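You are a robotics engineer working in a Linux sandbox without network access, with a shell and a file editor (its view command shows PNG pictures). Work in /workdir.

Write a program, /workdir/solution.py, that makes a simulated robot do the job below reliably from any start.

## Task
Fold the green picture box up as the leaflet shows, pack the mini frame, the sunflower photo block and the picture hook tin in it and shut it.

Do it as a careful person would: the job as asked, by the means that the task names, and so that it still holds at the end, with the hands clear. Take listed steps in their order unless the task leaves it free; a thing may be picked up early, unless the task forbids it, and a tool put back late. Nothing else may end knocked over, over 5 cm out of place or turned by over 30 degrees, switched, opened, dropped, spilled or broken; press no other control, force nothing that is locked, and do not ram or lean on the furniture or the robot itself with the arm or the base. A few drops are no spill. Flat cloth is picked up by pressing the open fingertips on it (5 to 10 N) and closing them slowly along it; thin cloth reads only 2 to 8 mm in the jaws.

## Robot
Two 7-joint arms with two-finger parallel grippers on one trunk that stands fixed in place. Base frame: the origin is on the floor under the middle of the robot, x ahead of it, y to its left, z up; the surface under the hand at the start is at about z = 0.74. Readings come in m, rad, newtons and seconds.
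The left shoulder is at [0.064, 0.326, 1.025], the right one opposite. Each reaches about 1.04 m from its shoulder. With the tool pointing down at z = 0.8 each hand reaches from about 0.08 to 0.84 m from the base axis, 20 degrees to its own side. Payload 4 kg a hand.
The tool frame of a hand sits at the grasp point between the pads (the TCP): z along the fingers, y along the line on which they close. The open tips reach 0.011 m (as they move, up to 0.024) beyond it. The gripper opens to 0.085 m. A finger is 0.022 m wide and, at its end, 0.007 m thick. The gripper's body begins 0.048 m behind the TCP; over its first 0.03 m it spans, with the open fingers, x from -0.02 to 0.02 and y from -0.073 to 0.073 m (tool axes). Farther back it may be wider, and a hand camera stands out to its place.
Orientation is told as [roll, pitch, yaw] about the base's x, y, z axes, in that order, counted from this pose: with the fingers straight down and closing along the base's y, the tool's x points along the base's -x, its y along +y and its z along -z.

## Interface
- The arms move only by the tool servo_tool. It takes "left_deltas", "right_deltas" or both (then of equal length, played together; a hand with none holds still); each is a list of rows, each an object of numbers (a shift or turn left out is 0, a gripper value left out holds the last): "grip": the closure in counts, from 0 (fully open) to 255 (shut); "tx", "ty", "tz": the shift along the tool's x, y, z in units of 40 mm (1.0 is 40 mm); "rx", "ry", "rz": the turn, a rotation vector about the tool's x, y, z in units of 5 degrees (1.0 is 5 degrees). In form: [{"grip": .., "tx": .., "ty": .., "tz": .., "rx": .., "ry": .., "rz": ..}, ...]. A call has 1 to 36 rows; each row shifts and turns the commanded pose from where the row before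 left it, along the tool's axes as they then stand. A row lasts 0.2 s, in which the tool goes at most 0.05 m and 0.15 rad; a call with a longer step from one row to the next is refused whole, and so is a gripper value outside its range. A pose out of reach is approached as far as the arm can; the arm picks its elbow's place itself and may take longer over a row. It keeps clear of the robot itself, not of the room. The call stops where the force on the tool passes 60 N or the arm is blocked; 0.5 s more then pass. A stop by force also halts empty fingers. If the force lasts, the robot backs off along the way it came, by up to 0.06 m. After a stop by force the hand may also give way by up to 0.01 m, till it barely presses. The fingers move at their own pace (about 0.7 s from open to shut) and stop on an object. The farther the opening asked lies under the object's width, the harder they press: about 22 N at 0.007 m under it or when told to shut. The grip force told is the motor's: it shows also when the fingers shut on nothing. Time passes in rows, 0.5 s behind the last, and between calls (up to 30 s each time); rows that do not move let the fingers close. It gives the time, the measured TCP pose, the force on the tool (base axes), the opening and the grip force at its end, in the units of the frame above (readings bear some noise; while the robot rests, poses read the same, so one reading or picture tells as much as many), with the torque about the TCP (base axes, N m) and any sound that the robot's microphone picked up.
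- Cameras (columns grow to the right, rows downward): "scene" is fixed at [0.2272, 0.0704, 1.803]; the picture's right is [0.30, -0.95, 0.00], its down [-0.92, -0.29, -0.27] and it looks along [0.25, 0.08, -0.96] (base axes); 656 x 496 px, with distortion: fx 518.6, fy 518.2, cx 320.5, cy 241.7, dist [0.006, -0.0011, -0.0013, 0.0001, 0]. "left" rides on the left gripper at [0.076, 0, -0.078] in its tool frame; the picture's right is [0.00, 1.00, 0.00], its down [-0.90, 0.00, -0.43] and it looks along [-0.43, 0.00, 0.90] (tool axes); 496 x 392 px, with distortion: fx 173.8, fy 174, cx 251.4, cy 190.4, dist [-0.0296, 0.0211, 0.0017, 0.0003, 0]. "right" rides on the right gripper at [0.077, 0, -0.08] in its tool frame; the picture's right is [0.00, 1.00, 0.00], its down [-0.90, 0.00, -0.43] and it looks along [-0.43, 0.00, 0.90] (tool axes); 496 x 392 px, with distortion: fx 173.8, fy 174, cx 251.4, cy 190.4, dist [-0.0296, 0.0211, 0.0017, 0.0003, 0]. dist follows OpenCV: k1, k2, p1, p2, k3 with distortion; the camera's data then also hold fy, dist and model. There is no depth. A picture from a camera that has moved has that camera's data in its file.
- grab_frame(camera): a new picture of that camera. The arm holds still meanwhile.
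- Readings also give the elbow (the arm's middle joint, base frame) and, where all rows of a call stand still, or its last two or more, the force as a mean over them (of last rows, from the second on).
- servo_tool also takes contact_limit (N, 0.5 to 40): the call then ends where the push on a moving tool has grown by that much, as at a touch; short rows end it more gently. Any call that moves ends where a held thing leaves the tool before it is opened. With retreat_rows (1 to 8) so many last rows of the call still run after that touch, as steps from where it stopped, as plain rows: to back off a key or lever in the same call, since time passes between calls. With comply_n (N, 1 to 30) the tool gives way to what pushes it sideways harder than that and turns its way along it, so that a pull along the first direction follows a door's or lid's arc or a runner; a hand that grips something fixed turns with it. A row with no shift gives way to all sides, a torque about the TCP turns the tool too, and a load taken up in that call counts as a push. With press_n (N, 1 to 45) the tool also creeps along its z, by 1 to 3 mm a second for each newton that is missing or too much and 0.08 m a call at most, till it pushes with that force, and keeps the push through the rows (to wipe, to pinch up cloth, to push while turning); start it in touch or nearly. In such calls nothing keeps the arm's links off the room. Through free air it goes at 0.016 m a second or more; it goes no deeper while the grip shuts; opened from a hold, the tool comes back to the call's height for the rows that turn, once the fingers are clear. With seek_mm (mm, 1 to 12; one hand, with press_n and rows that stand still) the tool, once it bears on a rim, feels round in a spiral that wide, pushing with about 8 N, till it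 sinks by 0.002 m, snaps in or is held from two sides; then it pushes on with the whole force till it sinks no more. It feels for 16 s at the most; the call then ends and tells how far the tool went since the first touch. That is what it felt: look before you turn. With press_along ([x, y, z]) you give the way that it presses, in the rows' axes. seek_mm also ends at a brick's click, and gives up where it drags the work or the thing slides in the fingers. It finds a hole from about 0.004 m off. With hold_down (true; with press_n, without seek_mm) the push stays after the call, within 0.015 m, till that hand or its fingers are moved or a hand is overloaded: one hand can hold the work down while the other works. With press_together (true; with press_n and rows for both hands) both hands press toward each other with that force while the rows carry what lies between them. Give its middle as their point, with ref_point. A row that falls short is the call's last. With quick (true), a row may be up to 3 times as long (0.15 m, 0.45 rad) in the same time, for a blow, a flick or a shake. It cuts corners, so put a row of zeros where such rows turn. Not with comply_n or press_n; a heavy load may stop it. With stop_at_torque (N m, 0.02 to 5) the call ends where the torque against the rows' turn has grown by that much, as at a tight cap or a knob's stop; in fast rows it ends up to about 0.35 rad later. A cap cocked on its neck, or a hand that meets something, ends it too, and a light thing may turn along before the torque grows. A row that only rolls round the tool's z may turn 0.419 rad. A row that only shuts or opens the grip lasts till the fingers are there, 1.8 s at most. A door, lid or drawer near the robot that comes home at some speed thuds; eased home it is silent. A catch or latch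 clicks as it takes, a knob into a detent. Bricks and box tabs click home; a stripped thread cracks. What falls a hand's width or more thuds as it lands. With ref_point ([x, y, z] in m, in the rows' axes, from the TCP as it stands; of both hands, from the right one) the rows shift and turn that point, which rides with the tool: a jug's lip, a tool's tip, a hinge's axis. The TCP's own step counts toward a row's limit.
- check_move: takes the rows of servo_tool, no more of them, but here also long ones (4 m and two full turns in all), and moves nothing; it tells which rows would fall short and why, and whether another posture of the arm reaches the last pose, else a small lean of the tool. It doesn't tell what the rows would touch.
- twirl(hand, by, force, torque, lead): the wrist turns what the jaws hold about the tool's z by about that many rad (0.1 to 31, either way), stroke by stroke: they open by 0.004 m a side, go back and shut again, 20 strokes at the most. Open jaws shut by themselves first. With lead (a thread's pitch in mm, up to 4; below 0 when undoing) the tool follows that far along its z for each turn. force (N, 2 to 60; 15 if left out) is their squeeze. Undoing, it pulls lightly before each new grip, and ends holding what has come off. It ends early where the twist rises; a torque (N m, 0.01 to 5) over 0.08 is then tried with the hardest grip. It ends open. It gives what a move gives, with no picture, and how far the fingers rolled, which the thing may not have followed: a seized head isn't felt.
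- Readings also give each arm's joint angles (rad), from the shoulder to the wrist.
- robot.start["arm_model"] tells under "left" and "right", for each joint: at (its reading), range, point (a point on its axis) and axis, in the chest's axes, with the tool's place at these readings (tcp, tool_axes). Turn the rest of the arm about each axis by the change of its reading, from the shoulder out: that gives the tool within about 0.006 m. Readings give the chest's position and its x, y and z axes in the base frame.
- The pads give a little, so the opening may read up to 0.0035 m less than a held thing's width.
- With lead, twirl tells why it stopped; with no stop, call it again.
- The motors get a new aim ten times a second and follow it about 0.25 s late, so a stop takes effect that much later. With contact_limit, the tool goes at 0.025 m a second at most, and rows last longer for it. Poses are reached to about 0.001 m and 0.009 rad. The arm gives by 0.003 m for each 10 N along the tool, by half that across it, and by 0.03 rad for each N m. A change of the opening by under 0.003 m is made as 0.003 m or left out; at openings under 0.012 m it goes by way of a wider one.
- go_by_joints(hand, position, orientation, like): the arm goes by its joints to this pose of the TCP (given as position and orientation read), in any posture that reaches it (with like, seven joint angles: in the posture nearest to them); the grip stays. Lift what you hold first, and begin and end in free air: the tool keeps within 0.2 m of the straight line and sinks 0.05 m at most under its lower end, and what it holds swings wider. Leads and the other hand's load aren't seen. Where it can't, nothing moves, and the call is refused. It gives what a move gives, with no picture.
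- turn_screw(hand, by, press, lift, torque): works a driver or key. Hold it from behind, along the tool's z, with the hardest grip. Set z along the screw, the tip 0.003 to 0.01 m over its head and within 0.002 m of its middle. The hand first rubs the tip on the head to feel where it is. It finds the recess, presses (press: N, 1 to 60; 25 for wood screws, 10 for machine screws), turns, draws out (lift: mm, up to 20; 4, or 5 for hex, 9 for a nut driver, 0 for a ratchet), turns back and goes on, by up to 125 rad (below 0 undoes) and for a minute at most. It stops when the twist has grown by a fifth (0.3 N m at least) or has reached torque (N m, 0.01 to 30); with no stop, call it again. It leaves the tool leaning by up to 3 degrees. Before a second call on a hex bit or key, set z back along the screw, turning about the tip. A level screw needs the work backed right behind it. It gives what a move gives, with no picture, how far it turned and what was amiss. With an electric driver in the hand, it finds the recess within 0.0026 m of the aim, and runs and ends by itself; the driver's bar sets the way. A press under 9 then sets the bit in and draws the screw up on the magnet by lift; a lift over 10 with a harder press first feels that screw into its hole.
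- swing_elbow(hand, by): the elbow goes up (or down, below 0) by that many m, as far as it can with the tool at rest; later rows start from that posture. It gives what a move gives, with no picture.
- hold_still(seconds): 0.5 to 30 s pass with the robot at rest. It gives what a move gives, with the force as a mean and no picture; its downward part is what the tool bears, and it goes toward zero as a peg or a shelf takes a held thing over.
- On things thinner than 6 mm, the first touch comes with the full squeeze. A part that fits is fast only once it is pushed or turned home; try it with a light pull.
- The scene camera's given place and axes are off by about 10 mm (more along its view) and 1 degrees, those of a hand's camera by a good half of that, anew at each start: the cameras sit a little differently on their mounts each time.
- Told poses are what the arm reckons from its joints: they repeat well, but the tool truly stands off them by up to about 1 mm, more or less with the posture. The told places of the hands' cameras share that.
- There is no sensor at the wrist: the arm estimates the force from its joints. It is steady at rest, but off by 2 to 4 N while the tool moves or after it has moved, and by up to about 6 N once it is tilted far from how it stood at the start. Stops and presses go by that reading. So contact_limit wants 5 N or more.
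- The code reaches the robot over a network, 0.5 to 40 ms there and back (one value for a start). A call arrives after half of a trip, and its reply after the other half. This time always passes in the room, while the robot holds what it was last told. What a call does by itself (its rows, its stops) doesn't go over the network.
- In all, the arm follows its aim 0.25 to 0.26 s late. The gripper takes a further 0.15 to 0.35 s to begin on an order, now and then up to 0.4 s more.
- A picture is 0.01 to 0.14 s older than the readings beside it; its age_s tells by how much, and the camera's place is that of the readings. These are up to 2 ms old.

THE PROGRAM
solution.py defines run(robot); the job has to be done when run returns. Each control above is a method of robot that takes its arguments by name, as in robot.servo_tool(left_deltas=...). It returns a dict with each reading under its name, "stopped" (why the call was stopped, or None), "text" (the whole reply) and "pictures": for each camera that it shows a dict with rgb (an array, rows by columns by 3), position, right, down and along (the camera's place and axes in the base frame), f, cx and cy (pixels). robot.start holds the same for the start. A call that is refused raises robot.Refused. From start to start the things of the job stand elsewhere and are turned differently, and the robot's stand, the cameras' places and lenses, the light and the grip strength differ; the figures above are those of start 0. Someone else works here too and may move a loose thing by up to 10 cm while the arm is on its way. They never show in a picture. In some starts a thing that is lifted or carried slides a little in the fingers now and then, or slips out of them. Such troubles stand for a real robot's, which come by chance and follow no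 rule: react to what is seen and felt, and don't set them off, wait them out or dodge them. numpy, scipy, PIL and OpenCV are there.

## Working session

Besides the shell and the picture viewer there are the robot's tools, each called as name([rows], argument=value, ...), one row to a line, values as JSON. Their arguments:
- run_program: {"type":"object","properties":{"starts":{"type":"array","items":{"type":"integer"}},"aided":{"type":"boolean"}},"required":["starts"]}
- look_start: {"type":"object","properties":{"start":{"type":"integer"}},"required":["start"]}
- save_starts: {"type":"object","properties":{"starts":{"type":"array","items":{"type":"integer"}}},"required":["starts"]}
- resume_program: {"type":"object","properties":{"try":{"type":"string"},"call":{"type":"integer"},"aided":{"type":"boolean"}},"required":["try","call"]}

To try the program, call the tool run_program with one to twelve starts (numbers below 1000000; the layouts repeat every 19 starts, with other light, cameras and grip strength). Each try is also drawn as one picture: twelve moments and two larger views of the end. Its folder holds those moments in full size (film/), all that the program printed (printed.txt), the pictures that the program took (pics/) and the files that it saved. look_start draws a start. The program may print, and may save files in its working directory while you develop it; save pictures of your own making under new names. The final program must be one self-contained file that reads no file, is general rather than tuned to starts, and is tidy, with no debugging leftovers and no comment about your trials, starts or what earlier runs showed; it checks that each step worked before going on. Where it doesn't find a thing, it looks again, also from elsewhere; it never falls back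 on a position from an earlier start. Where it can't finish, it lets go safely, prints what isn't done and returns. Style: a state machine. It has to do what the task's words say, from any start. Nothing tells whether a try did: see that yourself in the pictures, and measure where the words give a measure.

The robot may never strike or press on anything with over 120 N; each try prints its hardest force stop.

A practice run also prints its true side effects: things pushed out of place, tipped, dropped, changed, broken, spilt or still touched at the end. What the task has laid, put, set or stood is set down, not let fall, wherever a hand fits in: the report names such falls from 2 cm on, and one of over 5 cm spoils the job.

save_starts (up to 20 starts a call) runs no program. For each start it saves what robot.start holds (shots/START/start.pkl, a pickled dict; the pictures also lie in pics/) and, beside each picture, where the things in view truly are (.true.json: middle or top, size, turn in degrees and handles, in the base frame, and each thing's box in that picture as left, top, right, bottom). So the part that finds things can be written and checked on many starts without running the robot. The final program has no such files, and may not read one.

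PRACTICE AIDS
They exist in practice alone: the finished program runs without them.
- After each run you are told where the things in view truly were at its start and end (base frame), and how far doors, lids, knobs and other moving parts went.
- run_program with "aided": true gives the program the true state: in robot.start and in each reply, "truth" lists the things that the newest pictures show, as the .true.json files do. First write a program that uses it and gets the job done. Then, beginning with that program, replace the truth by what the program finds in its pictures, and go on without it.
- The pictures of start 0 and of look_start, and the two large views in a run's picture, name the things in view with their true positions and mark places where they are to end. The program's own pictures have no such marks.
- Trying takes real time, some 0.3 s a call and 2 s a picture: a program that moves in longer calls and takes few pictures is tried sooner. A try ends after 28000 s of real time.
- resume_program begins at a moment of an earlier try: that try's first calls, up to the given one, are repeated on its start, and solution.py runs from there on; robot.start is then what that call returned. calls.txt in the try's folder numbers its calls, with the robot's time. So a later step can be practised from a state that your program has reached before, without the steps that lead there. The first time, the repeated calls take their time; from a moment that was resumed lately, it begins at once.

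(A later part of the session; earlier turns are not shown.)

```bash
cd /workdir && cat src/50_job.py
```

```text
class Crease:
    """A level crease and the open hand that works on its panel with the outer finger's pad.

    The frame lies on the table under the crease, and its x points to the flat panel's edge.
    """

    def __init__(self, frame, hand, camera_side, length, lean=0):
        self.frame, self.hand, self.length, self.lean = frame, hand, length, lean
        self.camera_side = camera_side

    def pad(self, gap=OPEN):
        return 0, self.camera_side * gap / 2, 0

    def at(self, out, z, force=(0, 0), pitch=3, gap=OPEN):
        axes = rot_x(self.lean) @ rot_y(pitch) @ down(90 * self.camera_side)
        return self.frame.aim((out, 0, z), axes, gap, self.pad(gap), (force[0], 0, force[1]))

    def on_arc(self, angle, radius, inward=0, onward=0, z=0, **shape):
        """The tip on the panel at that angle, pushing toward the crease and around it."""
        force = -inward * cos(angle) - onward * sin(angle), onward * cos(angle) - inward * sin(angle)
        return self.at(radius * cos(angle), radius * sin(angle) + z, force, **shape)


class Job:
    def __init__(self, robot):
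        self.arms = Arms(robot)
        self.box = None

    def press_aim(self, hand, x, y, z, force=(0, 0, 0), lean=30):
        side = 1 if hand == LEFT else -1
        return self.box.aim((x, y, z), rot_x(-side * lean) @ down(-90 * side), OPEN,
                            (-HALF_FINGER_WIDTH, 0, 0), force)

    def hold(self, hand, x, y, force):
        self.arms.go(hand, self.press_aim(hand, x, y, 0.012))
        self.arms.bear_down(hand, self.press_aim(hand, x, y, CARD - 0.001, force))

    def catch_edge(self, crease, push):
        """Slides a fingertip over the table against the panel's edge. Tells the edge's radius."""
        arms, hand, edge = self.arms, crease.hand, crease.length
        arms.go(hand, crease.at(edge + 0.005, -0.001), crease.at(edge + 0.005, -0.001, (0, -5)),
                crease.at(edge - 0.002, -0.001, (-4, -5)), crease.at(edge - 0.002, -0.001, (-push - 2, -5)), step=0.004)
        return crease.frame.to_local(arms.spot(hand, crease.pad()))[0] - 0.0015

    def pry_up(self, crease, push, load, angles):
        """Lifts a flat panel by the grip of a pad on its edge."""
        arms, hand, edge = self.arms, crease.hand, crease.length
        arms.go(hand, crease.at(edge + 0.005, 0.07), crease.at(edge + 0.005, 0.012))
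        idle = arms.push(hand)
        radius = self.catch_edge(crease, push)
        arms.go(hand, *(crease.at(radius, z, (-push, 0)) for z in (0, 0.001, 0.002, 0.003)))
        felt = (idle - arms.push(hand)) @ crease.frame.axes[:, 0]
        push += np.clip(push - felt, -2, 5)
        arms.go(hand, *(crease.on_arc(angle, radius, push, load * ramp(angle, 0, 14)) for angle in angles))

    def fold_side(self, side):
        arms = self.arms
        crease = Crease(self.box.child((side * SIDE_X, 0, 0), rot_z(90 - 90 * side)), LEFT, side, WALL)
        self.pry_up(crease, 14, 6, (4, 6, 8, 10, 13, 16, 20, 24, 28, 32, 36))
        leave = crease.on_arc(14, WALL), crease.at(WALL + 0.007, 0.012)
        crease = Crease(self.box.child((side * SIDE_X, 0.08, 0), rot_z(90 - 90 * side)), LEFT, side, WALL)
        arms.go(LEFT, *leave, crease.at(WALL + 0.007, 0.01), crease.at(WALL + 0.004, 0.003), step=0.015)
        arms.go(LEFT, *(crease.on_arc(angle, WALL - 0.011 * ramp(angle, 40, 90), 7 * (1 - ramp(angle, 30, 60)),
                                      5 * ramp(angle, 12, 30), -0.009 * (1 - ramp(angle, 40, 90)))
                        for angle in np.linspace(12, 150, 24)))
        arms.wait(8)
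        arms.go(LEFT, *(crease.on_arc(angle, 0.044) for angle in (130, 110, 90, 75)), crease.at(0.015, 0.075), step=0.015)

    def fold_ear(self, hand, side):
        arms, end = self.arms, 1 if hand == LEFT else -1

        def at(angle, z=0.026, radius=0.042):
            off = CARD / 2 + HALF_FINGER_WIDTH * (abs(cos(angle)) + abs(sin(angle)))
            x, y = SIDE_X - radius * sin(angle) + off * cos(angle), EAR_Y + radius * cos(angle) + off * sin(angle)
            return self.box.aim((side * x, end * y, z), rot_x(-end * 12) @ down(end * 90))

        arms.go(hand, at(-15, 0.08), at(-15), *map(at, np.linspace(0, 154, 13)))
        arms.wait(8)
        arms.go(hand, *map(at, (130, 110, 90, 70)), at(70, 0.08))

    def fold_front(self):
        arms = self.arms
        crease = Crease(self.box.child((0, -WALL_Y, 0), rot_z(-90)), RIGHT, 1, WALL + WALL_TOP + INNER_WALL)
        clear = crease.length + 0.005
        arms.go(RIGHT, crease.at(clear, 0.07), crease.at(clear, 0.012))
        radius = self.catch_edge(crease, 7)
        arms.go(RIGHT, *(crease.at(radius, z, (-7, 0)) for z in (0, 0.002, 0.005, 0.01, 0.005)), crease.at(clear, 0.005), step=0.005)
        radius = self.catch_edge(crease, 6)
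        arms.go(RIGHT, *(crease.on_arc(a, radius - 0.003 * ramp(a, 5, 25) - 0.004 * ramp(a, 50, 80), 6, 2.5 * ramp(a, 0, 25),
                                       pitch=3 + 17 * ramp(a, 2, 20)) for a in (0, 2, 5, *range(10, 91, 8))))
        arms.go(RIGHT, crease.on_arc(70, 0.106, pitch=20), crease.on_arc(42, 0.108, pitch=20), crease.at(0.1, 0.115, pitch=20))

    def roll_front(self):
        arms = self.arms

        def rod(y, z, lean, force=(0, 0)):
            return self.box.aim((0, y - WALL_Y, z), rot_x(lean) @ down(0), 0, (0, -FINGER * ramp(z, 0.06, 0.09), 0), (0, *force))

        def jaws(y, z, lean, gap):
            return self.box.aim((0, y - WALL_Y, z), rot_x(lean) @ down(0), gap, (0, gap / 2, 0))

        arms.go(RIGHT, *[rod(-0.11, 0.115, 30)] * 3, rod(-0.11, 0.055, 30),
                *(rod(-0.098 * cos(a) - 0.002, 0.098 * sin(a), 30) for a in range(40, 91, 10)))
        for angles in ((10, 20, 30), (40, 50, 60), (70, 80, 90), (100, 110), (120, 130), (140,)):
            arms.go(RIGHT, *(rod(0.042 * sin(a) - 0.002 + 0.006 * ramp(a, 60, 110), 0.057 + 0.042 * cos(a), 30 - 25 * ramp(a, 40, 130),
                             (5 * cos(a), -5 * sin(a))) for a in angles))
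        arms.picture(LEFT)
        arms.wait(3)
        arms.go(RIGHT, rod(0.04, 0.06, 15), rod(0.02, 0.085, 25), rod(-0.02, 0.095, 30), rod(-0.05, 0.1, 30))
        arms.go(RIGHT, *[jaws(-0.07, 0.09, 35, 0.045)] * 3, jaws(-0.07, 0.04, 35, 0.045))
        arms.go(RIGHT, jaws(-0.003, 0.042, 35, 0.045), step=0.012)
        arms.go(RIGHT, jaws(-0.003, 0.04, 17, 0.045), jaws(-0.003, 0.036, 0, 0.045), jaws(-0.003, 0.026, 0, 0.045), step=0.008)
        arms.go(RIGHT, *[jaws(-0.003, 0.022, 0, 0.033)] * 3)
        arms.go(RIGHT, *[jaws(-0.003, 0.02, 0, 0.022)] * 3)
        for z, lean in ((0.02, 0), (0.02, 10), (0.02, 0), (0.016, 0), (0.012, 0)):
            arms.go(RIGHT, *[jaws(-0.002, z, lean, 0.01)._replace(gap=0.0)] * 3, turn=3, step=0.002)
        arms.picture(LEFT)

    def lid_frame(self, back, slope):
        """On the lid's crease, with y along the lid and z out of its inner face."""
        return self.box.child((0, WALL_Y + WALL * cos(back), CARD / 2 + WALL * sin(back)), rot_x(slope))

    def wing_aim(self, side, angle, gap, back=90, slope=90, lift=0, off=0):
        """The left hand astride a wing of the raised lid."""
        tilt = np.interp(angle, (30, 125), (15 if side < 0 else 0, 50))
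        wing = self.lid_frame(back, slope).child((side * WING_X, 0.148 + lift, 0), rot_x(-90) @ rot_z(-side * angle))
        return wing.aim((side * 0.031, 0, 0), rot_y(side * tilt) @ down(0), gap, (0, 0, off))

    def behind_wing(self, side, back, slope, depth, push=0, pitch=3):
        lid = self.lid_frame(back, slope)
        point = self.box.to_local(lid.to_base((side * (WING_X + 0.029), 0.177 - depth, -CARD / 2)))
        return self.box.aim(point, rot_x(-pitch) @ down(0), OPEN, (0, -OPEN / 2, 0),
                            (0, -push * cos(slope + 12), -push * sin(slope - 12)))

    def raise_lid(self):
        arms = self.arms
        crease = Crease(self.box.child((-WING_X - 0.029, WALL_Y + WALL, 0), rot_z(90)), LEFT, -1, 0.177)
        arms.go(LEFT, crease.at(0.182, 0.07), crease.at(0.182, 0.012))
        short = 0.177 - self.catch_edge(crease, 6)

        def at(slope):
            depth = short + np.interp(slope, (0, 25, 45, 90), (0, 0.0015, 0.006, 0.016))
            return self.behind_wing(-1, min(0.36 * slope, 9), slope, depth, 7 * (1 - ramp(slope, 40, 60)),
                                    np.interp(slope, (10, 40, 60, 90), (3, 14, 14, 0)))

        for angles in ((0, 0.5, 1.5, 4, 8, 13, 19, 25), (31, 38, 45, 52), (60, 70, 80, 90)):
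            arms.go(LEFT, *map(at, angles))
        self.pinch_wing(-1, 9)
        for backs in ((15, 22, 30), (45, 60, 75, 90)):
            arms.go(LEFT, *(self.wing_aim(-1, 0, 0, back, lift=0.003) for back in backs))

    def pinch_wing(self, side, back):
        self.arms.go(LEFT, *(self.wing_aim(side, 0, gap, back, 90 + np.degrees(gap / 2 / 0.16)) ._replace(axes=self.wing_aim(side, 0, gap, back).axes) for gap in (0.06, 0.06, 0.04, 0.04, 0.02, 0.02, 0, 0, 0, 0)))

    def bend_wing(self, side):
        arms = self.arms
        arms.go(LEFT, *(self.wing_aim(side, a, 0) for a in range(10, 131, 10)))
        arms.wait(3)
        arms.go(LEFT, *(self.wing_aim(side, a, 0) for a in (115, 100, 85, 75)), *(self.wing_aim(side, 75, 0, back) for back in (75, 60, 50)))
        arms.go(LEFT, *[self.wing_aim(side, 75, 0.02, 50)] * 3,
                self.wing_aim(side, 75, 0.02, 50, off=0.04))

    def squeeze_wing(self, side):
        arms = self.arms

        def at(inset, swing, gap, slope=90, tilt=15):
            hinge = self.lid_frame(0.53 * slope, slope).child((side * WING_X, 0.158, -CARD / 2), rot_x(-max(slope, 80) - 10 * ramp(slope, 55, 80) + 10 * ramp(slope, 80, 90)))
            aim = hinge.aim((-side * inset, 0, 0), rot_y(side * tilt) @ down(side * swing), gap,
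                            (-side * HALF_FINGER_WIDTH, -gap / 2, 0))
            return aim

        def beside(y, z):
            return self.box.aim((side * 0.15, y, z), rot_y(-10) @ down(0), 0.06)

        arms.go(LEFT, beside(0.07, 0.19), beside(0.22, 0.15), at(-0.02, 50, 0.06, 55, -5), at(0.012, 50, 0.06, 55, 5))
        arms.go(LEFT, *(at(0.012, 50, 0.06, slope, 8) for slope in range(62, 91, 7)))
        arms.picture(RIGHT)
        arms.go(LEFT, *[at(0.012, 50, 0.05)] * 3, at(0.012, 40, 0.042), at(0.012, 30, 0.037))
        arms.go(LEFT, at(0.012, 0, 0.032))
        arms.go(LEFT, *[at(0.024, 0, 0.025)] * 3)
        arms.go(LEFT, *[at(0.032, 0, 0.017)] * 3)
        arms.picture(RIGHT)
        arms.wait(8)
        arms.go(LEFT, *[at(0.024, 0, 0.035)] * 3, *[at(0.012, 0, 0.07)] * 3, at(0.012, 0, 0.07, 75, 10), at(0.012, 0, 0.07, 62, 8),
                at(-0.03, 0, 0.07, 62, -5), self.box.aim((side * 0.12, 0.22, 0.27), rot_y(-25) @ down(0), 0.06), self.box.aim((0, 0.23, 0.29), rot_y(-10) @ down(0), 0.06))

    def catch_wing(self, side):
        first = self.behind_wing(side, 25, 52, 0.015)
        self.arms.go(LEFT, first._replace(position=first.position + vec(0, 0, 0.15)), first,
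                     *(self.behind_wing(side, s / 2, s, 0.018) for s in (60, 68, 76, 84, 90)))
        self.pinch_wing(side, 45)
        if self.arms.gap(LEFT) < 0.001: raise StepFailed('missed')
        self.arms.go(LEFT, *(self.wing_aim(side, 0, 0, b) for b in (60, 75, 90)))

    def bend_flap(self):
        arms = self.arms

        def at(back, slope, angle, gap=0.0, lift=0):
            flap = self.lid_frame(back, slope).child((0, LID, 0), rot_x(angle - 90))
            return flap.aim((0, 0, 0.02 + lift), down(0), gap)

        arms.go(LEFT, at(35, 68, 22, OPEN, 0.06), at(35, 68, 22, OPEN, -0.003), *[at(35, 68, 22, 0.04)] * 2, *[at(35, 68, 22)] * 4)
        arms.go(LEFT, *(at(30, 56, f) for f in range(35, 101, 5)))
        arms.wait(4)
        arms.go(LEFT, *(at(35, 68, f) for f in (80, 70, 58)), *[at(35, 68, 58, 0.02)] * 3, at(35, 68, 58, 0.02, 0.045))
        arms.rise(LEFT, 0.04)

    def shut_lid(self):
        arms, box = self.arms, self.box

        def closer(y, z, lean, gap=OPEN):
            return box.aim((0, WALL_Y + y, z), rot_x(-lean) @ down(0), gap, (0, -gap / 2, 0))

        def stop(y, z, lean=20):
            return box.aim((0, y - WALL_Y, z), rot_x(lean) @ down(-90), OPEN, (-HALF_FINGER_WIDTH, 0, 0))

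        arms.go(RIGHT, stop(-0.02, 0.09), stop(-0.02, 0.03), stop(-0.0025, 0.03))
        arms.go(LEFT, *(closer(*pose, 0.02) for pose in ((0.16, 0.29, 0), (0.17, 0.17, 15), (0.085, 0.15, 30), (0.065, 0.02, 48))))
        arms.go(LEFT, *[closer(0.065, 0.015, 48)] * 4)
        for pose in ((0.03, 0.02, 60), (0.015, 0.03, 68), (0.006, 0.036, 68), (0.0, 0.036, 66)):
            arms.go(LEFT, closer(*pose), step=0.008)
        for lean in (60, 50, 42, 35):
            arms.go(LEFT, closer(0.0, 0.035 - (65 - lean) / 15000, lean), turn=2.5)
        arms.picture(LEFT)
        arms.go(RIGHT, stop(-0.04, 0.03), stop(-0.04, 0.045, 8), stop(-0.015, 0.062, 8))
        arms.go(RIGHT, stop(0.016, 0.062, 8), step=0.005)
        for lean in (30, 25, 21):
            arms.go(LEFT, closer(0.0, 0.035 - (65 - lean) / 15000, lean), turn=2.5)
        arms.go(RIGHT, stop(-0.012, 0.062, 8), stop(-0.012, 0.03), stop(-0.0025, 0.03))
        for lean in (18, 16, 14):
            arms.go(LEFT, closer(0.0, 0.035 - (65 - lean) / 15000, lean), turn=2.5)
        arms.picture(LEFT)
        arms.wait(6)
        arms.go(LEFT, closer(0.01, 0.04, 14), closer(0.01, 0.15, 14))
        arms.go(RIGHT, stop(-0.05, 0.03), stop(-0.05, 0.15))
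        arms.wait(10)
```

```bash
cd /workdir && cat src/90_dev.py dev/x.py dev/fake.py dev/dry.py dev/mont.py
```

```text
# ======================= development harness
import pickle, time
np.set_printoptions(precision=4, suppress=True, linewidth=200)
SH = {'left side':'Ls','right side':'Rs','left front ear':'LF','right front ear':'RF','left back ear':'LB','right back ear':'RB','front wall':'fw','wall top':'wt','inner wall':'iw','back wall':'bw','lid':'lid','left lid wing':'Lw','right lid wing':'Rw','lid flap':'fl'}
TRUTH = {}; NOW = {}; LOG = []; PICS = []
def note(rep):
    NOW.clear()
    for t in rep.get('truth', []) or []:
        n = t['name'].replace('green picture box', 'box').replace('box ', ''); TRUTH[n] = NOW[n] = t
def truebox():
    b = TRUTH['box']; c = np.array(b['centre']); ys = []
    for n, a in (('left side',180),('right side',0),('front wall',-90),('back wall',90)):
        if n in NOW:
            d = np.array(NOW[n]['pivot'])-c; ys.append((np.degrees(np.arctan2(d[1], d[0]))-a-b['yaw']+180) % 360-180)
    return Frame((c[0], c[1], 0.74), rot_z(b['yaw']+np.clip(np.mean(ys+[0]),-.5,.5)))
LAST = {}
def changed(k, v, tol=0.9):
    if np.abs(np.array(LAST.get(k, 0))-v).max() > tol: LAST[k] = v; return True
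def tstate():
    o = ''
    if 'box' in NOW and changed('box', np.r_[np.array(NOW['box']['centre'])*1000, NOW['box']['yaw'], NOW['box']['tilt']]): b = NOW['box']; o += f"box={b['centre'][0]:.3f},{b['centre'][1]:.3f},{b['centre'][2]:.3f},{b['yaw']:.0f},{b['tilt']} "
    return o + ' '.join(f"{k}={NOW[n]['now']:.0f}" for n, k in SH.items() if n in NOW and changed(k, NOW[n]['now']))
import sys
_call = Arms.call; _pic = Arms.picture; NCALL = [0]
def where():
    f = sys._getframe(2); names = []
    while f:
        if f.f_code.co_name not in ('move','go','rise','call','run','picture') and f.f_globals is globals(): names.append(f'{f.f_code.co_name}:{f.f_lineno}')
        f = f.f_back
    return names[0] if names else ''
def call(self, tool, **a):
    rep = _call(self, tool, **a); note(rep); NCALL[0] += 1
    o = f"{NCALL[0]} {rep['t']:.0f}s {where()} " + tstate()
    for h in HANDS:
        if h+'_deltas' in a or a.get('hand') == h:
            B = truebox() if 'box' in TRUTH else (JOB[0].box if JOB and JOB[0].box else Frame((0,0,.74),np.eye(3)))
            p = B.to_local(self.spot(h))*1000; F = B.axes.T @ self.push(h)
            o += f" |{h[0]} {p[0]:.1f},{p[1]:.1f},{p[2]:.1f} F{F[0]:.0f},{F[1]:.0f},{F[2]:.0f} g{self.gap(h)*1000:.1f}"
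    if not QUIET[0]: print(o)
    for l in rep['text'].split('\n'):
        if not l.startswith(('t:', 'left_', 'right_', 'chest', 'left joints', 'right joints', 'truth')): print('   >>', l[:230], rep['left_joint angles'] if 'left hand' in l else '', rep['right_joint angles'] if 'right hand' in l else '')
    LOG.append((NCALL[0], {k: v for k, v in rep.items() if k != 'pictures'}, dict(self.commanded), a))
    return rep
def picture(self, cam):
    rep = self.robot.grab_frame(camera=cam); note(rep); NCALL[0] += 1
    print(f"{NCALL[0]} pic {cam} {where()} " + tstate())
    PICS.append((NCALL[0], cam, where(), rep['pictures'][cam], dict(NOW), {k: v for k, v in self.reading.items() if k not in ('pictures','text')}))
    return rep['pictures'][cam]
Arms.call = call; Arms.picture = picture
JOB = []; QUIET = [False]
def dump():
    pickle.dump(LOG, open('log.pkl', 'wb')); pickle.dump(PICS, open('pics.pkl', 'wb'))
def run(robot):
    note(robot.start)
    try: experiment(robot)
    except StepFailed as e: print('FAILED', e)
    finally: dump()
def reload_hold(a, h):
    F = a.push(h); p, ax = a.pose(h); a.aims[h] = Aim(p, ax, OPEN, F*0.6); a.commanded[h] = (p + a.models[h].compliance(a.joints(h))@F*0.6, ax)
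def pack_aided(j):
    a = j.arms; table = Frame((0, 0, 0.74), np.eye(3))
    QUIET[0] = True
    for name, place in (('mini frame', (-0.04, 0.04)), ('sunflower photo block', (0.036, 0.04)), ('picture hook tin', (0, -0.028))):
      for attempt in range(3):
        a.go(RIGHT, table.aim((0.42, -0.1, 0.2), down(-20), OPEN)); a.picture('right'); j.box = box = truebox()
        t = TRUTH[name]; x, y, _ = t['centre']; w = t['size'][0]
        az = (t['yaw'] + 90 + 135) % 180 - 135
        g = w + 0.02
        a.go(RIGHT, table.aim((x, y, 0.1), down(az), g), table.aim((x, y, 0.009), down(az), g))
        a.go(RIGHT, *[a.aims[RIGHT]._replace(gap=w - 0.008)] * 3)
        def at(z, gap=w - 0.008): return box.aim((*place, z), down(-90), g)._replace(gap=gap)
        a.rise(RIGHT, 0.07)
        a.go(RIGHT, at(0.08), at(0.02), at(0.0125))
        ok = a.gap(RIGHT) > w - 0.004
        a.go(RIGHT, *[at(0.0125, w + 0.008)] * 3, at(0.1, w + 0.008))
        if ok: break
    QUIET[0] = False
    a.picture('right'); j.box = truebox()
def experiment(robot):
    j = Job(robot); JOB.append(j); a = j.arms; j.box = box = truebox()
    def hold(h, x, y, f):
        QUIET[0] = True
        a.go(h, j.press_aim(h, x, y, 0.1)); j.hold(h, x, y, f); a.picture(h); j.box = truebox()
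        QUIET[0] = False
    a.go(LEFT, box.aim((-0.1, 0.15, 0.2), down(-45), OPEN))
    hold(RIGHT, 0.04, -0.03, (-5, 0, -42)); j.fold_side(-1)
    QUIET[0] = True
    a.go(LEFT, box.aim((0, 0.13, 0.1), down(0), OPEN), box.aim((0.1, 0.1, 0.1), down(90), OPEN))
    a.let_up(RIGHT, 0.02)
    hold(RIGHT, -0.018, -0.03, (5, 0, -42)); j.fold_side(1)
    a.go(LEFT, box.aim((0.12, 0.14, 0.09), down(90), 0))
    j.fold_ear(LEFT, 1); j.fold_ear(LEFT, -1)
    a.let_up(RIGHT, 0.1)
    a.go(RIGHT, box.aim((0, -0.15, 0.12), down(0), 0), box.aim((0.1, -0.15, 0.12), rot_x(12) @ down(-90), 0))
    a.go(LEFT, box.aim((0, 0.13, 0.12), down(0), OPEN))
    hold(LEFT, 0, 0.05, (0, 0, -42))
    j.fold_ear(RIGHT, 1); j.fold_ear(RIGHT, -1)
    j.fold_front(); j.roll_front()
"""Kinematic stand-in for the robot: min-norm IK, reports limit margins and clearances."""
import sys, numpy as np
from scipy.spatial.transform import Rotation
TD = np.diag([-1.0, 1.0, -1.0])
def rod(a, t):
    K = np.array([[0,-a[2],a[1]],[a[2],0,-a[0]],[-a[1],a[0],0]]); return np.eye(3)+np.sin(t)*K+(1-np.cos(t))*K@K
class Kin:
    def __init__(s, m, chest):
        s.zero = np.array(m['at']); s.low, s.high = np.array(m['range']).T; s.P = np.array(m['point'])+chest
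        A = np.array(m['axis']); s.A = A/np.linalg.norm(A,axis=1,keepdims=True); s.tcp = np.array(m['tcp'])+chest; s.T = np.array(m['tool_axes']).T
        s.K = np.array([[[0,-a[2],a[1]],[a[2],0,-a[0]],[-a[1],a[0],0]] for a in s.A]); s.K2 = s.K@s.K
    def fk(s, q):
        t = q-s.zero; S = np.eye(3)+np.sin(t)[:,None,None]*s.K+(1-np.cos(t))[:,None,None]*s.K2
        R = np.eye(3); d = np.zeros(3); P = np.zeros((7,3)); A = np.zeros((7,3))
        for i in range(7):
            P[i] = R@s.P[i]+d; A[i] = R@s.A[i]; R = R@S[i]; d = P[i]-R@s.P[i]
        p = R@s.tcp+d; r = p-P
        J = np.vstack([A[:,1]*r[:,2]-A[:,2]*r[:,1], A[:,2]*r[:,0]-A[:,0]*r[:,2], A[:,0]*r[:,1]-A[:,1]*r[:,0], A.T])
        return p, R@s.T, J, P
    def ik(s, q, p, R, n=3):
        for _ in range(n):
            t, A, J, _ = s.fk(q); E = R@A.T; e = np.r_[p-t, (E[2,1]-E[1,2])/2, (E[0,2]-E[2,0])/2, (E[1,0]-E[0,1])/2]
            dq = J.T@np.linalg.solve(J@J.T+1e-4*np.eye(6), e); q = np.clip(q+dq/max(1,np.abs(dq).max()/.3), s.low, s.high)
        return q
    def balls(s, q):
        p, R, _, P = s.fk(q); o = []
        for a, b, r in ((P[1],P[3],.055),(P[3],P[5],.048),(P[5],p-R[:,2]*.1,.045)): o += [np.r_[a+t*(b-a), r] for t in np.linspace(0,1,7)]
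        for l, r in (((0,.05,-.06),.025),((0,-.05,-.06),.025),((0,0,-.06),.025),((.077,0,-.09),.03)): o.append(np.r_[p+R@np.array(l), r])
        return np.array(o)
class Fake:
    class Refused(Exception): pass
    def __init__(s, start, reading=None):
        s.start = dict(start); s.start.update(reading or {}); s.t = 0; s.calls = 0
        s.k = {h: Kin(start['arm_model'][h], np.array(start['chest position'])) for h in ('left','right')}
        s.q = {h: np.array(s.start[h+'_joint angles']) for h in s.k}; s.g = {h: s.start[h+'_finger_gap'] for h in s.k}
        s.c = {h: (np.array(s.start[h+'_position']), Rotation.from_euler('xyz', s.start[h+'_orientation']).as_matrix()@TD) for h in s.k}
        s.rec = []; s.wall = .70
    def where(s):
        f = sys._getframe(1); o = []
        while f:
            if type(f.f_locals.get('self')).__name__ == 'Job' and f.f_code.co_name not in ('run','<genexpr>'): o.append(f'{f.f_code.co_name}:{f.f_lineno}')
            f = f.f_back
        return '<'.join(o[:2])
    def note(s, h, w):
        k = s.k[h]; q = s.q[h]; p, R, _, P = k.fk(q)
        err = np.linalg.norm(p-s.c[h][0])+.2*np.linalg.norm(R-s.c[h][1])
        a, b = (s.k[x].balls(s.q[x]) for x in s.k); d = (np.linalg.norm(a[:,None,:3]-b[None,:,:3],axis=2)-a[:,None,3]-b[None,:,3]).min()
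        B = a if h == 'left' else b
        s.rec.append(dict(where=w, hand=h, q=q.copy(), err=err, margin=np.minimum(q-k.low, k.high-q), reach=np.linalg.norm(s.c[h][0]-.3095*s.c[h][1][:,2]-P[1]), arms=d, balls=B, p=p, R=R, g=s.g[h]))
    def reply(s):
        s.calls += 1; r = dict(s.start); r.update(stopped=None, text='', t=s.t)
        for h in s.k:
            r[h+'_position'] = s.c[h][0].tolist(); r[h+'_orientation'] = Rotation.from_matrix(s.c[h][1]@TD.T).as_euler('xyz').tolist()
            r[h+'_joint angles'] = s.q[h].tolist(); r[h+'_finger_gap'] = max(s.g[h], .003); r[h+'_force'] = [0,0,1e-3]
        return r
    def servo_tool(s, **a):
        w = s.where(); hs = [h for h in s.k if h+'_deltas' in a]; n = len(a[hs[0]+'_deltas']); s.t += .2*n+.6
        for i in range(n):
            for h in hs:
                r = a[h+'_deltas'][i]; p, R = s.c[h]; sh = np.array([r['tx'],r['ty'],r['tz']])*.04; tu = np.radians(5)*np.array([r['rx'],r['ry'],r['rz']])
                if np.linalg.norm(sh) > .05 or np.linalg.norm(tu) > .15: raise s.Refused('long row '+w)
                s.c[h] = p+R@sh, R@Rotation.from_rotvec(tu).as_matrix(); s.g[h] = .085*(1-r['grip']/255)
                s.q[h] = s.k[h].ik(s.k[h].ik(s.q[h], p+R@sh/2, R@Rotation.from_rotvec(tu/2).as_matrix(), 1), *s.c[h], 2); s.note(h, w)
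        return s.reply()
    def go_by_joints(s, hand, position, orientation, like):
        s.c[hand] = np.array(position), Rotation.from_euler('xyz', orientation).as_matrix()@TD; s.t += 5
        s.q[hand] = s.k[hand].ik(np.array(like), *s.c[hand], 10); s.note(hand, s.where()); return s.reply()
    def hold_still(s, seconds): s.t += seconds; return s.reply()
    def grab_frame(s, camera): return s.reply()
    def report(s, limit=.12):
        seen = {}
        for r in s.rec: seen.setdefault((r['where'], r['hand']), []).append(r)
        out = []
        for (w, h), rs in seen.items():
            m = np.min([r['margin'] for r in rs], 0); e = max(r['err'] for r in rs); d = min(r['arms'] for r in rs); re_ = [r['reach'] for r in rs]
            o = ''
            if e > .006: o += f' err{e:.3f}'
            o += ''.join(f' j{i+1}:{m[i]:.2f}' for i in range(7) if m[i] < limit)
            if max(re_) > .72 or min(re_) < .27: o += f' reach{min(re_):.3f}-{max(re_):.3f}'
            if d < .03: o += f' arms{d:.3f}'
            q = np.array([r['q'] for r in rs]); y = max((r['balls'][:,1]+r['balls'][:,3]).max() for r in rs); z = min((r['balls'][:21,2]-r['balls'][:21,3]).min() for r in rs)
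            if y > s.wall-.04: o += f' wall{s.wall-y:.3f}'
            if z < .77: o += f' low{z:.3f}'
            if np.abs(q[:,0]).max() > 1.6 or np.abs(q[:,2]).max() > 1.5: o += f' drift{np.round(q[-1],1).tolist()}'
            if o: out.append(f'{w} {h[0]}{o}')
        return out
# dry.py RUN N : plays solution.py's experiment on the fake robot from log entry N of that run
import sys,pickle,io,contextlib; sys.path.insert(0,'dev')
from fake import *
import glob
d=glob.glob(f'runs/{sys.argv[1]}_*')[0]; st=pickle.load(open(f"shots/{int(d.split('start')[1])%19}/start.pkl",'rb'))
L=pickle.load(open(d+'/log.pkl','rb')); r=dict([e for e in L if e[0]<=int(sys.argv[2])][-1][1])
T={t['name']:t for e in L if e[0]<=int(sys.argv[2]) for t in e[1].get('truth',[])}
import json
for f in glob.glob('shots/0/pics/*.true.json'):
    for t in json.load(open(f))['things']: T.setdefault(t['name'],t)
r['truth']=list(T.values())
G={'__name__':'s'}; exec(compile(open('solution.py').read(),'solution.py','exec'),G); G['dump']=lambda:0
f=Fake(st,r)
o=io.StringIO()
with contextlib.redirect_stdout(o): G['run'](f)
print('\n'.join(l for l in o.getvalue().split('\n') if 'FAIL' in l)); print('\n'.join(f.report())); print(f.calls,'calls',f.t,'s')
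import sys,glob,os
from PIL import Image,ImageDraw
# mont.py run cols [names/filters...]
run=sorted(glob.glob('runs/'+sys.argv[1]+'*'))[-1] if sys.argv[1]!='-' else sorted(glob.glob('runs/*'))[-1]
cols=int(sys.argv[2]); fs=sorted(glob.glob(run+'/pics/*.png')); fs=[f for f in fs if '/000_' not in f]
if len(sys.argv)>3:
    out=[]
    for a in sys.argv[3:]:
        if ':' in a: i,j=a.split(':'); out+=fs[int(i or 0):int(j) if j else None]
        else: out+=[f for f in fs if a in os.path.basename(f)]
    fs=out
w,h=(496,392) if cols>2 else (656,496)
W=Image.new('RGB',(w*cols,h*((len(fs)+cols-1)//cols)))
for j,f in enumerate(fs):
    im=Image.open(f).resize((w,h)); ImageDraw.Draw(im).text((3,3),os.path.basename(f),fill=(255,255,0)); W.paste(im,((j%cols)*w,(j//cols)*h))
W.save('tmp/a.png'); print(run,len(fs))
```

resume_program(try="010_start0", call=2, aided=true)

```text
start 0: the program ran to its end; ended at 219 s after 68 calls; force stops 0; side effects: picture box is still touched; picture box inner is still touched; picture: runs/046_start0/film.png
truly, at the start (base frame, m): green picture box middle [0.552, 0.218, 0.741], turned -10.0 degrees; mini frame middle [0.479, -0.131, 0.748], turned -62.0 degrees; green picture box inside top [0.553, 0.22, 0.743], turned -10.0 degrees; sunflower photo block middle [0.664, -0.159, 0.748], turned -14.0 degrees; picture hook tin middle [0.409, -0.04, 0.748], turned -66.0 degrees; green picture box left side middle [0.431, 0.24, 0.741], turned to 0.0 degrees (shut 90.0, open 0.0); green picture box left back ear middle [0.454, 0.366, 0.741], turned to 0.0 degrees (shut 90.0, open 0.0); green picture box back wall middle [0.575, 0.344, 0.741], turned to -0.0 degrees (shut 90.0, open 0.0); green picture box left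 front ear middle [0.408, 0.115, 0.741], turned to -0.0 degrees (shut 90.0, open 0.0); green picture box front wall middle [0.529, 0.092, 0.741], turned to -0.0 degrees (shut 90.0, open 0.0); green picture box wall top middle [0.524, 0.062, 0.741], turned to -0.0 degrees (shut 90.0, open 0.0); green picture box right side middle [0.673, 0.196, 0.741], turned to 0.0 degrees (shut 90.0, open 0.0); green picture box left lid wing middle [0.487, 0.489, 0.741], turned to 0.0 degrees (shut 90.0, open 0.0); green picture box inner wall middle [0.518, 0.033, 0.741], turned to 0.0 degrees (shut 90.0, open 0.0); green picture box right back ear middle [0.696, 0.321, 0.741], turned to 0.0 degrees (shut 90.0, open 0.0); green picture box lid middle [0.598, 0.465, 0.741], turned to 0.0 degrees (shut 90.0, open 0.0)
truly, at the end (base frame, m): green picture box middle [0.55, 0.217, 0.741], turned -10.0 degrees; mini frame middle [0.479, -0.131, 0.748], turned -62.0 degrees; green picture box inside top [0.551, 0.219, 0.743], turned -10.0 degrees; sunflower photo block middle [0.664, -0.159, 0.748], turned -14.0 degrees; picture hook tin middle [0.409, -0.04, 0.748], turned -66.0 degrees; green picture box inner wall middle [0.538, 0.148, 0.797], turned to 56.3 degrees (shut 90.0, open 0.0); green picture box wall top middle [0.533, 0.121, 0.797], turned to 38.0 degrees (shut 90.0, open 0.0); green picture box front wall middle [0.533, 0.118, 0.768], turned to 91.2 degrees (shut 90.0, open 0.0); green picture box back wall middle [0.573, 0.344, 0.741], turned to 0.2 degrees (shut 90.0, open 0.0); green picture box left back ear middle [0.498, 0.33, 0.772], turned to 83.8 degrees (shut 90.0, open 0.0); green picture box right front ear middle [0.604, 0.111, 0.772], turned to 96.1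 degrees (shut 90.0, open 0.0); green picture box left front ear middle [0.463, 0.136, 0.772], turned to 96.3 degrees (shut 90.0, open 0.0); green picture box right back ear middle [0.639, 0.304, 0.772], turned to 84.7 degrees (shut 90.0, open 0.0); green picture box left side middle [0.451, 0.235, 0.768], turned to 81.3 degrees (shut 90.0, open 0.0); green picture box right side middle [0.649, 0.2, 0.768], turned to 81.3 degrees (shut 90.0, open 0.0); green picture box lid middle [0.595, 0.465, 0.742], turned to -0.2 degrees (shut 90.0, open 0.0)
truly, parts that move: green picture box left side turns from 90 (shut) to 0 (open) degrees: 0 at the start, 0 to 144.3 on the way, 81.3 at the end; green picture box left back ear turns from 90 (shut) to 0 (open) degrees: 0 at the start, -22.2 to 143.3 on the way, 83.8 at the end; green picture box back wall turns from 90 (shut) to 0 (open) degrees: -0 at the start, -0 to 0.2 on the way, 0.2 at the end; green picture box left front ear turns from 90 (shut) to 0 (open) degrees: -0 at the start, -22.3 to 147 on the way, 96.3 at the end; green picture box front wall turns from 90 (shut) to 0 (open) degrees: -0 at the start, -0 to 93.1 on the way, 91.2 at the end; green picture box wall top turns from 90 (shut) to 0 (open) degrees: -0 at the start, -0 to 43.2 on the way, 38 at the end; green picture box right side turns from 90 (shut) to 0 (open) degrees: 0 at the start, 0 to 141.8 on the way, 81.3 at the end; green picture box left lid wing turns from 90 (shut) to 0 (open) degrees: 0 at the start, 0 to 0 on the way, 0 at the end
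0.741,-10,0 Rs=35 |l 96.4,0.0,30.9 F-13,-1,-3 g85.4
29 96s fold_side:371 Rs=14 |l 112.6,80.1,6.1 F1,1,0 g85.0
30 102s fold_side:372 Rs=139 RF=-7 RB=-7 |l 22.9,80.1,29.1 F-5,1,-11 g85.4
31 110s wait:297 Rs=142 RF=-15 RB=-15
32 113s fold_side:376 Rs=84 RF=-1 RB=-1 |l 70.9,80.4,78.7 F1,1,2 g85.0
33 114s experiment:637  |l 122.0,141.5,90.8 F3,-1,0 g0.0
34 118s fold_ear:386 Rs=79 RB=145 |l 65.1,68.1,27.6 F1,1,1 g0.0
35 127s wait:297 box=0.550,0.216,0.741,-10,0 
36 129s fold_ear:388 RB=85 |l 64.3,128.7,81.0 F2,-0,-0 g0.0
37 133s fold_ear:386 Ls=82 LB=143 |l -62.2,69.1,28.1 F2,-1,-1 g0.0
38 142s wait:297 LB=142
39 144s fold_ear:388 LB=84 |l -60.2,129.0,81.7 F0,0,0 g0.0
40 146s let_up:292  |r -17.0,-19.4,7.6 F-1,3,-6 g85.4
41 147s let_up:294 box=0.551,0.217,0.741,-10,0  |r -17.7,-21.1,106.0 F-2,-1,0 g85.0
42 153s experiment:640  |r 100.4,-149.6,118.6 F-2,-1,-0 g0.0
43 157s experiment:641  |l 1.4,131.7,121.1 F1,-1,-2 g84.6
49 pic left hold:629 
50 168s fold_ear:386 Rs=81 RF=144 |r 62.6,-68.1,24.7 F-1,-0,-1 g0.0
51 177s wait:297 Rs=80
52 179s fold_ear:388 RF=85 |r 63.0,-127.3,77.5 F-1,-0,-1 g0.0
53 184s fold_ear:386 LF=147 |r -62.6,-68.1,23.4 F-2,0,-0 g0.0
54 193s wait:297 Ls=80
55 194s fold_ear:388 LF=86 |r -61.9,-126.9,78.3 F-2,0,1 g0.0
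56 198s fold_front:394  |r 0.5,-175.4,11.2 F-2,-0,-1 g85.0
57 200s catch_edge:350  |r 0.1,-170.0,1.6 F-1,8,-8 g85.4
58 202s fold_front:396 wt=1 iw=1 |r 0.0,-176.0,4.2 F-1,-1,1 g85.0
59 204s catch_edge:350  |r 0.3,-169.9,1.2 F-2,7,-7 g85.4
60 208s fold_front:398 LF=88 RF=88 fw=84 wt=8 iw=7 |r -1.6,-62.0,111.7 F-2,3,-1 g85.0
61 209s fold_front:400 LF=86 RF=85 fw=39 wt=1 iw=1 |r 0.2,-161.9,126.9 F-2,-0,1 g85.0
62 212s roll_front:411 LF=89 RF=89 fw=86 wt=5 iw=4 |r 0.4,-110.4,92.0 F-2,2,0 g0.0
63 213s roll_front:414 LF=106 RF=105 fw=93 wt=13 iw=11 |r -0.9,-86.5,90.2 F-2,3,-3 g0.0
64 214s roll_front:414 LF=107 RF=107 wt=43 iw=13 |r -0.8,-69.9,74.6 F-2,2,-4 g0.0
65 216s roll_front:414 wt=42 iw=40 |r 1.0,-61.7,63.5 F1,10,-16 g0.0
66 217s roll_front:414 LF=106 RF=106 wt=33 iw=56 |r 1.5,-60.1,59.3 F5,12,-31 g0.0
67 218s roll_front:414 wt=30 iw=63 |r 1.5,-60.8,57.7 F5,6,-40 g0.0
68 219s roll_front:414 Rs=81 LF=96 RF=96 fw=91 wt=38 iw=56 |r 1.6,-61.0,58.2 F-0,1,-3 g0.0
   >> stops so far: 1  
   >> stopped in row 1 (right hand): the arm was blocked; the commanded pose is now the measured one  [0.627, 1.04, -0.342, 0.941, 0.262, 1.082, -1.072]
FAILED stopped in row 1 (right hand): the arm was blocked; the commanded pose is now the measured one
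```

```bash
cd /workdir && sed -n '/def fold_side/,/def lid_frame/p' tmp/50_old.py; ls runs; tail -50 runs/030_start0/printed.txt
```

```text
    def fold_side(self, side, wait):
        arms = self.arms
        crease = Crease(self.box.child((side * SIDE_X, 0, 0), rot_z(90 - 90 * side)), LEFT, side, WALL)
        self.pry_up(crease, 14, 6, (4, 6, 8, 10, 13, 16, 20, 24, 28, 32, 36))
        leave = crease.on_arc(14, WALL), crease.at(WALL + 0.007, 0.012)
        crease = Crease(self.box.child((side * SIDE_X, 0.08, 0), rot_z(90 - 90 * side)), LEFT, side, WALL)
        arms.go(LEFT, *leave, crease.at(WALL + 0.007, 0.01), crease.at(WALL + 0.004, 0.003), step=0.015)
        arms.go(LEFT, *(crease.on_arc(angle, WALL - 0.011 * ramp(angle, 40, 90), 7 * (1 - ramp(angle, 30, 60)),
                                      5 * ramp(angle, 12, 30), -0.009 * (1 - ramp(angle, 40, 90)))
                        for angle in np.linspace(12, 132, 21)))
        arms.wait(wait)
        arms.go(LEFT, crease.on_arc(100, 0.046), crease.at(0.03, 0.045), crease.at(0.03, 0.075), step=0.015)

    def fold_ear(self, hand, side, wait=4):
        arms, end = self.arms, 1 if hand == LEFT else -1
        axes = rot_x(-end * 20) @ down(90)
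        corner = (-end * HALF_FINGER_WIDTH, side * OPEN / 2, 0)

        def at(angle, z=0.03, radius=0.042):
            point = side * (SIDE_X + 0.005 - radius * sin(angle)), end * (EAR_Y + radius * cos(angle)), z
            return self.box.aim(point, axes, OPEN, corner)

        arms.go(hand, at(-25, 0.078), at(-25), *map(at, np.linspace(-10, 126, 10)))
        arms.wait(wait)
        arms.go(hand, at(90), at(55), at(55, 0.078), step=0.025)

    def fold_front(self):
        arms = self.arms
        crease = Crease(self.box.child((0, -WALL_Y, 0), rot_z(-90)), RIGHT, 1, WALL + WALL_TOP + INNER_WALL)
        clear = crease.length + 0.005
        arms.go(RIGHT, crease.at(clear, 0.07), crease.at(clear, 0.012))
        radius = self.catch_edge(crease, 7)
        arms.go(RIGHT, *(crease.at(radius, z, (-7, 0)) for z in (0, 0.002, 0.005, 0.01, 0.005)), crease.at(clear, 0.005), step=0.005)
        radius = self.catch_edge(crease, 6)
        arms.go(RIGHT, *(crease.on_arc(a, radius - 0.003 * ramp(a, 5, 25) - 0.004 * ramp(a, 50, 80), 6, 2.5 * ramp(a, 0, 25),
                                       pitch=3 + 17 * ramp(a, 2, 20)) for a in (0, 2, 5, *range(10, 99, 8))))
        arms.go(RIGHT, crease.on_arc(70, 0.106, pitch=20), crease.on_arc(42, 0.108, pitch=20), crease.at(0.1, 0.115, pitch=20))

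    def roll_front(self):
        arms, box = self.arms, self.box

        def roller(y, z, pitch, lean=20, gap=OPEN, force=(0, 0), corner=1):
            return box.aim((-0.034, y - WALL_Y, z), rot_x(pitch) @ rot_y(-lean) @ down(90), gap,
                           (corner * HALF_FINGER_WIDTH, gap / 2, 0), (0, *force))

        def pincer(x, y, z, gap=0.056, force=0):
            return box.aim((x, y, z), down(0), gap, (0, gap / 2, 0), (force, 0, 0))

        arms.go(RIGHT, roller(-0.11, 0.13, 25), roller(-0.11, 0.062, 25),
                *(roller(-0.1 * cos(a) - 0.002, 0.1 * sin(a), 25) for a in range(40, 91, 10)))
        arms.go(RIGHT, *(roller(0.046 * sin(a) - 0.001, 0.056 + 0.045 * cos(a), 25 * (1 - a / 72), force=(5 * cos(a), -7 * sin(a)))
                         for a in range(9, 73, 9)))
        arms.let_up(LEFT, 0.02)
        arms.go(LEFT, self.press_aim(LEFT, 0, 0.05, 0.085), pincer(0.132, -0.02, 0.085), pincer(0.132, -0.02, 0.042))
        arms.move({LEFT: [pincer(0.108, -0.02, 0.042, force=-4)],
                   RIGHT: [roller(0.043, 0.068, 0, gap=0.06, force=(0, -5))]}, step=0.006)
        arms.go(RIGHT, roller(0.043, 0.056, 0, 14, 0.06, (0, -6), -1), step=0.006)
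        arms.picture(LEFT)
        for a in (15, 30, 45):
            arms.go(RIGHT, roller(0.007 + 0.038 * cos(a), 0.0555 - 0.038 * sin(a), 0, 8, 0.06, (-3 * sin(a), -6 * cos(a)), -1), step=0.004)
        arms.go(LEFT, pincer(0.12, -0.02, 0.042), pincer(0.12, -0.02, 0.075), pincer(0.05, -0.11, 0.075), pincer(0.05, -0.11, 0.022))
        arms.picture(LEFT)
        for gap in (0.042, 0.028):
            arms.go(LEFT, *[pincer(0.05, -0.106, 0.02, gap)] * 2)
        arms.go(LEFT, *[pincer(0.05, -0.103, 0.018, 0.01)._replace(gap=0.0)] * 4)

    def lid_frame(self, back, slope):
002_start0
003_start0
004_start0
005_start0
006_start0
007_start0
008_start0
009_start0
010_start0
011_start0
012_start0
013_start0
014_start0
015_start0
016_start0
017_start0
018_start0
019_start0
020_start0
021_start0
022_start0
023_start0
024_start0
025_start0
026_start0
027_start0
028_start0
029_start0
030_start0
031_start0
032_start0
033_start0
034_start0
035_start0
036_start0
037_start0
038_start0
039_start0
040_start0
041_start0
042_start0
043_start0
044_start0
045_start0
046_start0
1 268s experiment:542 box=0.540,0.133,0.741,-5,0 Ls=89 Rs=89 LB=73 RB=124 fw=90 wt=80 iw=100 |l 53.2,84.8,21.5 F0,-1,-3 g0.0
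2 270s experiment:543 RB=134 |l 57.3,78.2,21.0 F2,-1,1 g0.0
3 271s experiment:543 RB=147 |l 62.1,70.9,21.4 F0,-3,2 g0.0
4 pic right experiment:544 LF=90
5 279s wait:297 
6 281s experiment:546 RB=87 |l 63.0,127.6,89.7 F1,-1,-1 g0.0
7 284s wait:297 
8 287s experiment:542 LB=123 |l -52.4,84.6,21.3 F0,-1,-1 g0.0
9 288s experiment:543 LB=133 |l -55.9,77.4,21.7 F-1,-0,-1 g0.0
10 289s experiment:543 LB=145 |l -60.7,71.5,20.9 F1,-1,-0 g0.0
11 289s experiment:543 LB=157 |l -67.5,64.8,21.5 F0,-1,0 g0.0
12 291s experiment:543 LB=170 |l -75.5,59.7,20.4 F-2,-1,-1 g0.0
13 pic right experiment:544 
14 299s wait:297 box=0.540,0.132,0.741,-5,0 
15 301s experiment:546 LB=101 |l -61.9,128.5,89.3 F-1,-1,-0 g0.0
16 305s wait:297 
```

View /workdir/runs/046_start0/film.png

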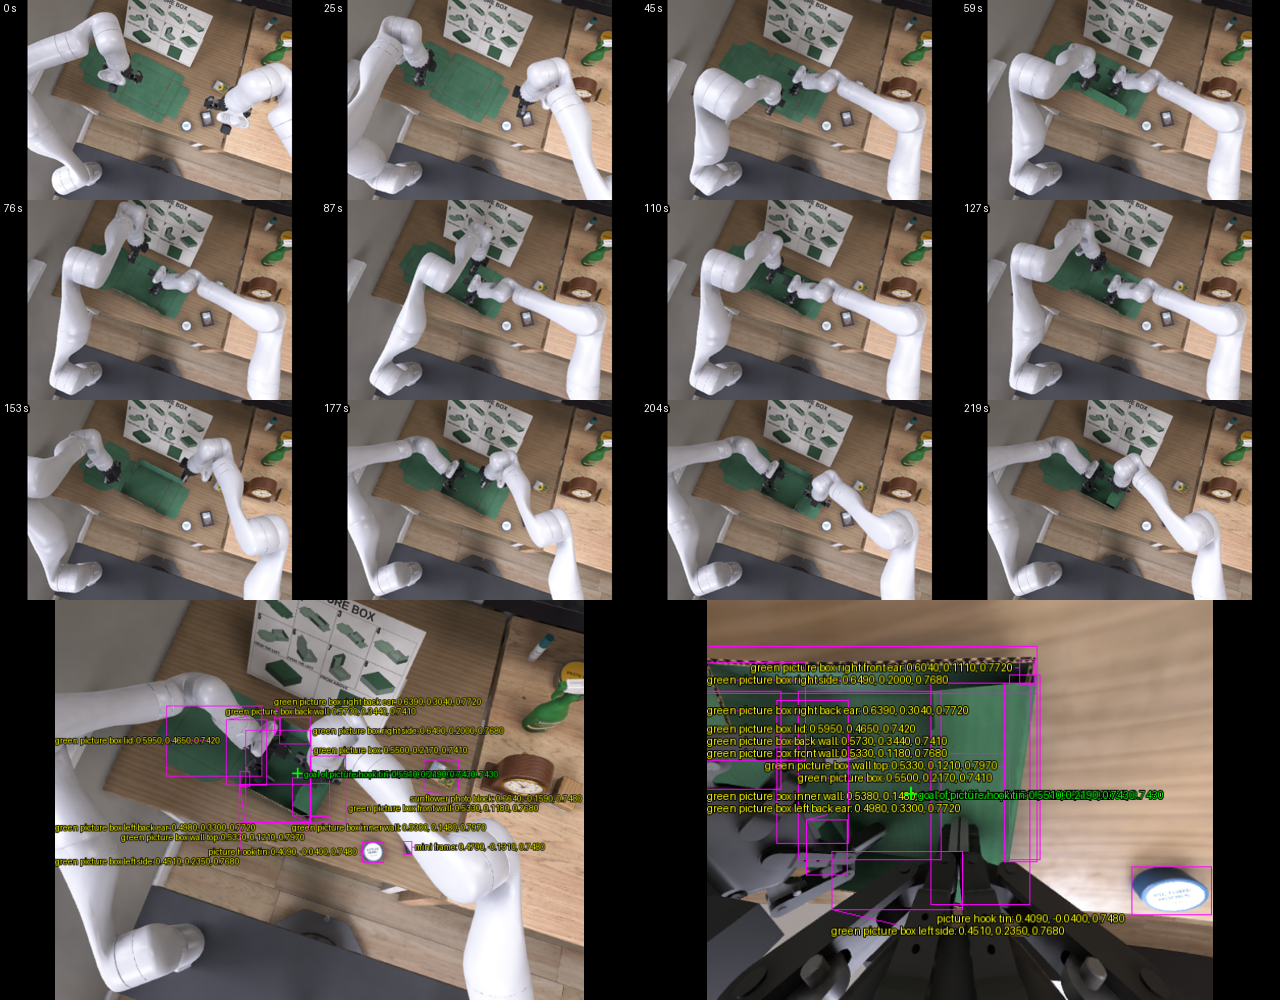

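```bash
cd /workdir && head -32 runs/046_start0/printed.txt; sed -n '60,75p' runs/046_start0/calls.txt | cut -c1-150
```

```text
1 30s experiment:631 box=0.552,0.218,0.741,-10,0  |l -100.2,149.9,199.7 F2,-0,1 g85.0
7 pic right hold:629 
8 44s pry_up:357  |l -113.3,-1.0,14.9 F2,1,-1 g85.0
9 47s catch_edge:350 Ls=1 |l -105.9,-0.6,2.3 F14,1,-1 g85.4
10 48s pry_up:360 Ls=6 |l -105.5,-0.5,6.5 F15,2,1 g85.4
11 51s pry_up:363 Ls=39 |l -93.7,-0.9,34.1 F12,1,-4 g85.4
12 54s fold_side:371 Ls=16 |l -111.4,79.7,6.0 F2,-0,0 g85.0
13 59s fold_side:372 Ls=141 LF=-11 LB=-11 |l -19.0,79.2,30.3 F7,-1,-14 g85.4
14 68s wait:297 Ls=144 LF=-22 LB=-22
15 70s fold_side:376 Ls=85 LF=-9 LB=-9 |l -69.6,80.3,78.3 F1,-0,1 g85.0
24 pic right hold:629 
25 87s pry_up:357  |l 111.3,-0.8,14.1 F-0,0,-0 g85.0
26 89s catch_edge:350  |l 106.2,0.2,0.8 F-14,-1,-8 g85.4
27 90s pry_up:360 box=0.551,0.217,0.741,-10,0 Rs=3 |l 106.2,0.3,3.8 F-13,-1,-0 g85.4
28 93s pry_up:363 box=0.550,0.217,0.741,-10,0 Rs=35 |l 96.4,0.0,30.9 F-13,-1,-3 g85.4
29 96s fold_side:371 Rs=14 |l 112.6,80.1,6.1 F1,1,0 g85.0
30 102s fold_side:372 Rs=139 RF=-7 RB=-7 |l 22.9,80.1,29.1 F-5,1,-11 g85.4
31 110s wait:297 Rs=142 RF=-15 RB=-15
32 113s fold_side:376 Rs=84 RF=-1 RB=-1 |l 70.9,80.4,78.7 F1,1,2 g85.0
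33 114s experiment:637  |l 122.0,141.5,90.8 F3,-1,0 g0.0
34 118s fold_ear:386 Rs=79 RB=145 |l 65.1,68.1,27.6 F1,1,1 g0.0
35 127s wait:297 box=0.550,0.216,0.741,-10,0 
36 129s fold_ear:388 RB=85 |l 64.3,128.7,81.0 F2,-0,-0 g0.0
37 133s fold_ear:386 Ls=82 LB=143 |l -62.2,69.1,28.1 F2,-1,-1 g0.0
38 142s wait:297 LB=142
39 144s fold_ear:388 LB=84 |l -60.2,129.0,81.7 F0,0,0 g0.0
40 146s let_up:292  |r -17.0,-19.4,7.6 F-1,3,-6 g85.4
41 147s let_up:294 box=0.551,0.217,0.741,-10,0  |r -17.7,-21.1,106.0 F-2,-1,0 g85.0
42 153s experiment:640  |r 100.4,-149.6,118.6 F-2,-1,-0 g0.0
43 157s experiment:641  |l 1.4,131.7,121.1 F1,-1,-2 g84.6
49 pic left hold:629 
50 168s fold_ear:386 Rs=81 RF=144 |r 62.6,-68.1,24.7 F-1,-0,-1 g0.0
60 202.4 s servo_tool
61 204.1 s servo_tool
62 207.6 s servo_tool
63 209.4 s servo_tool
64 212.3 s servo_tool
65 213.4 s servo_tool
66 214.5 s servo_tool
67 215.7 s servo_tool
68 216.6 s servo_tool
69 217.5 s servo_tool
70 218.8 s servo_tool
```

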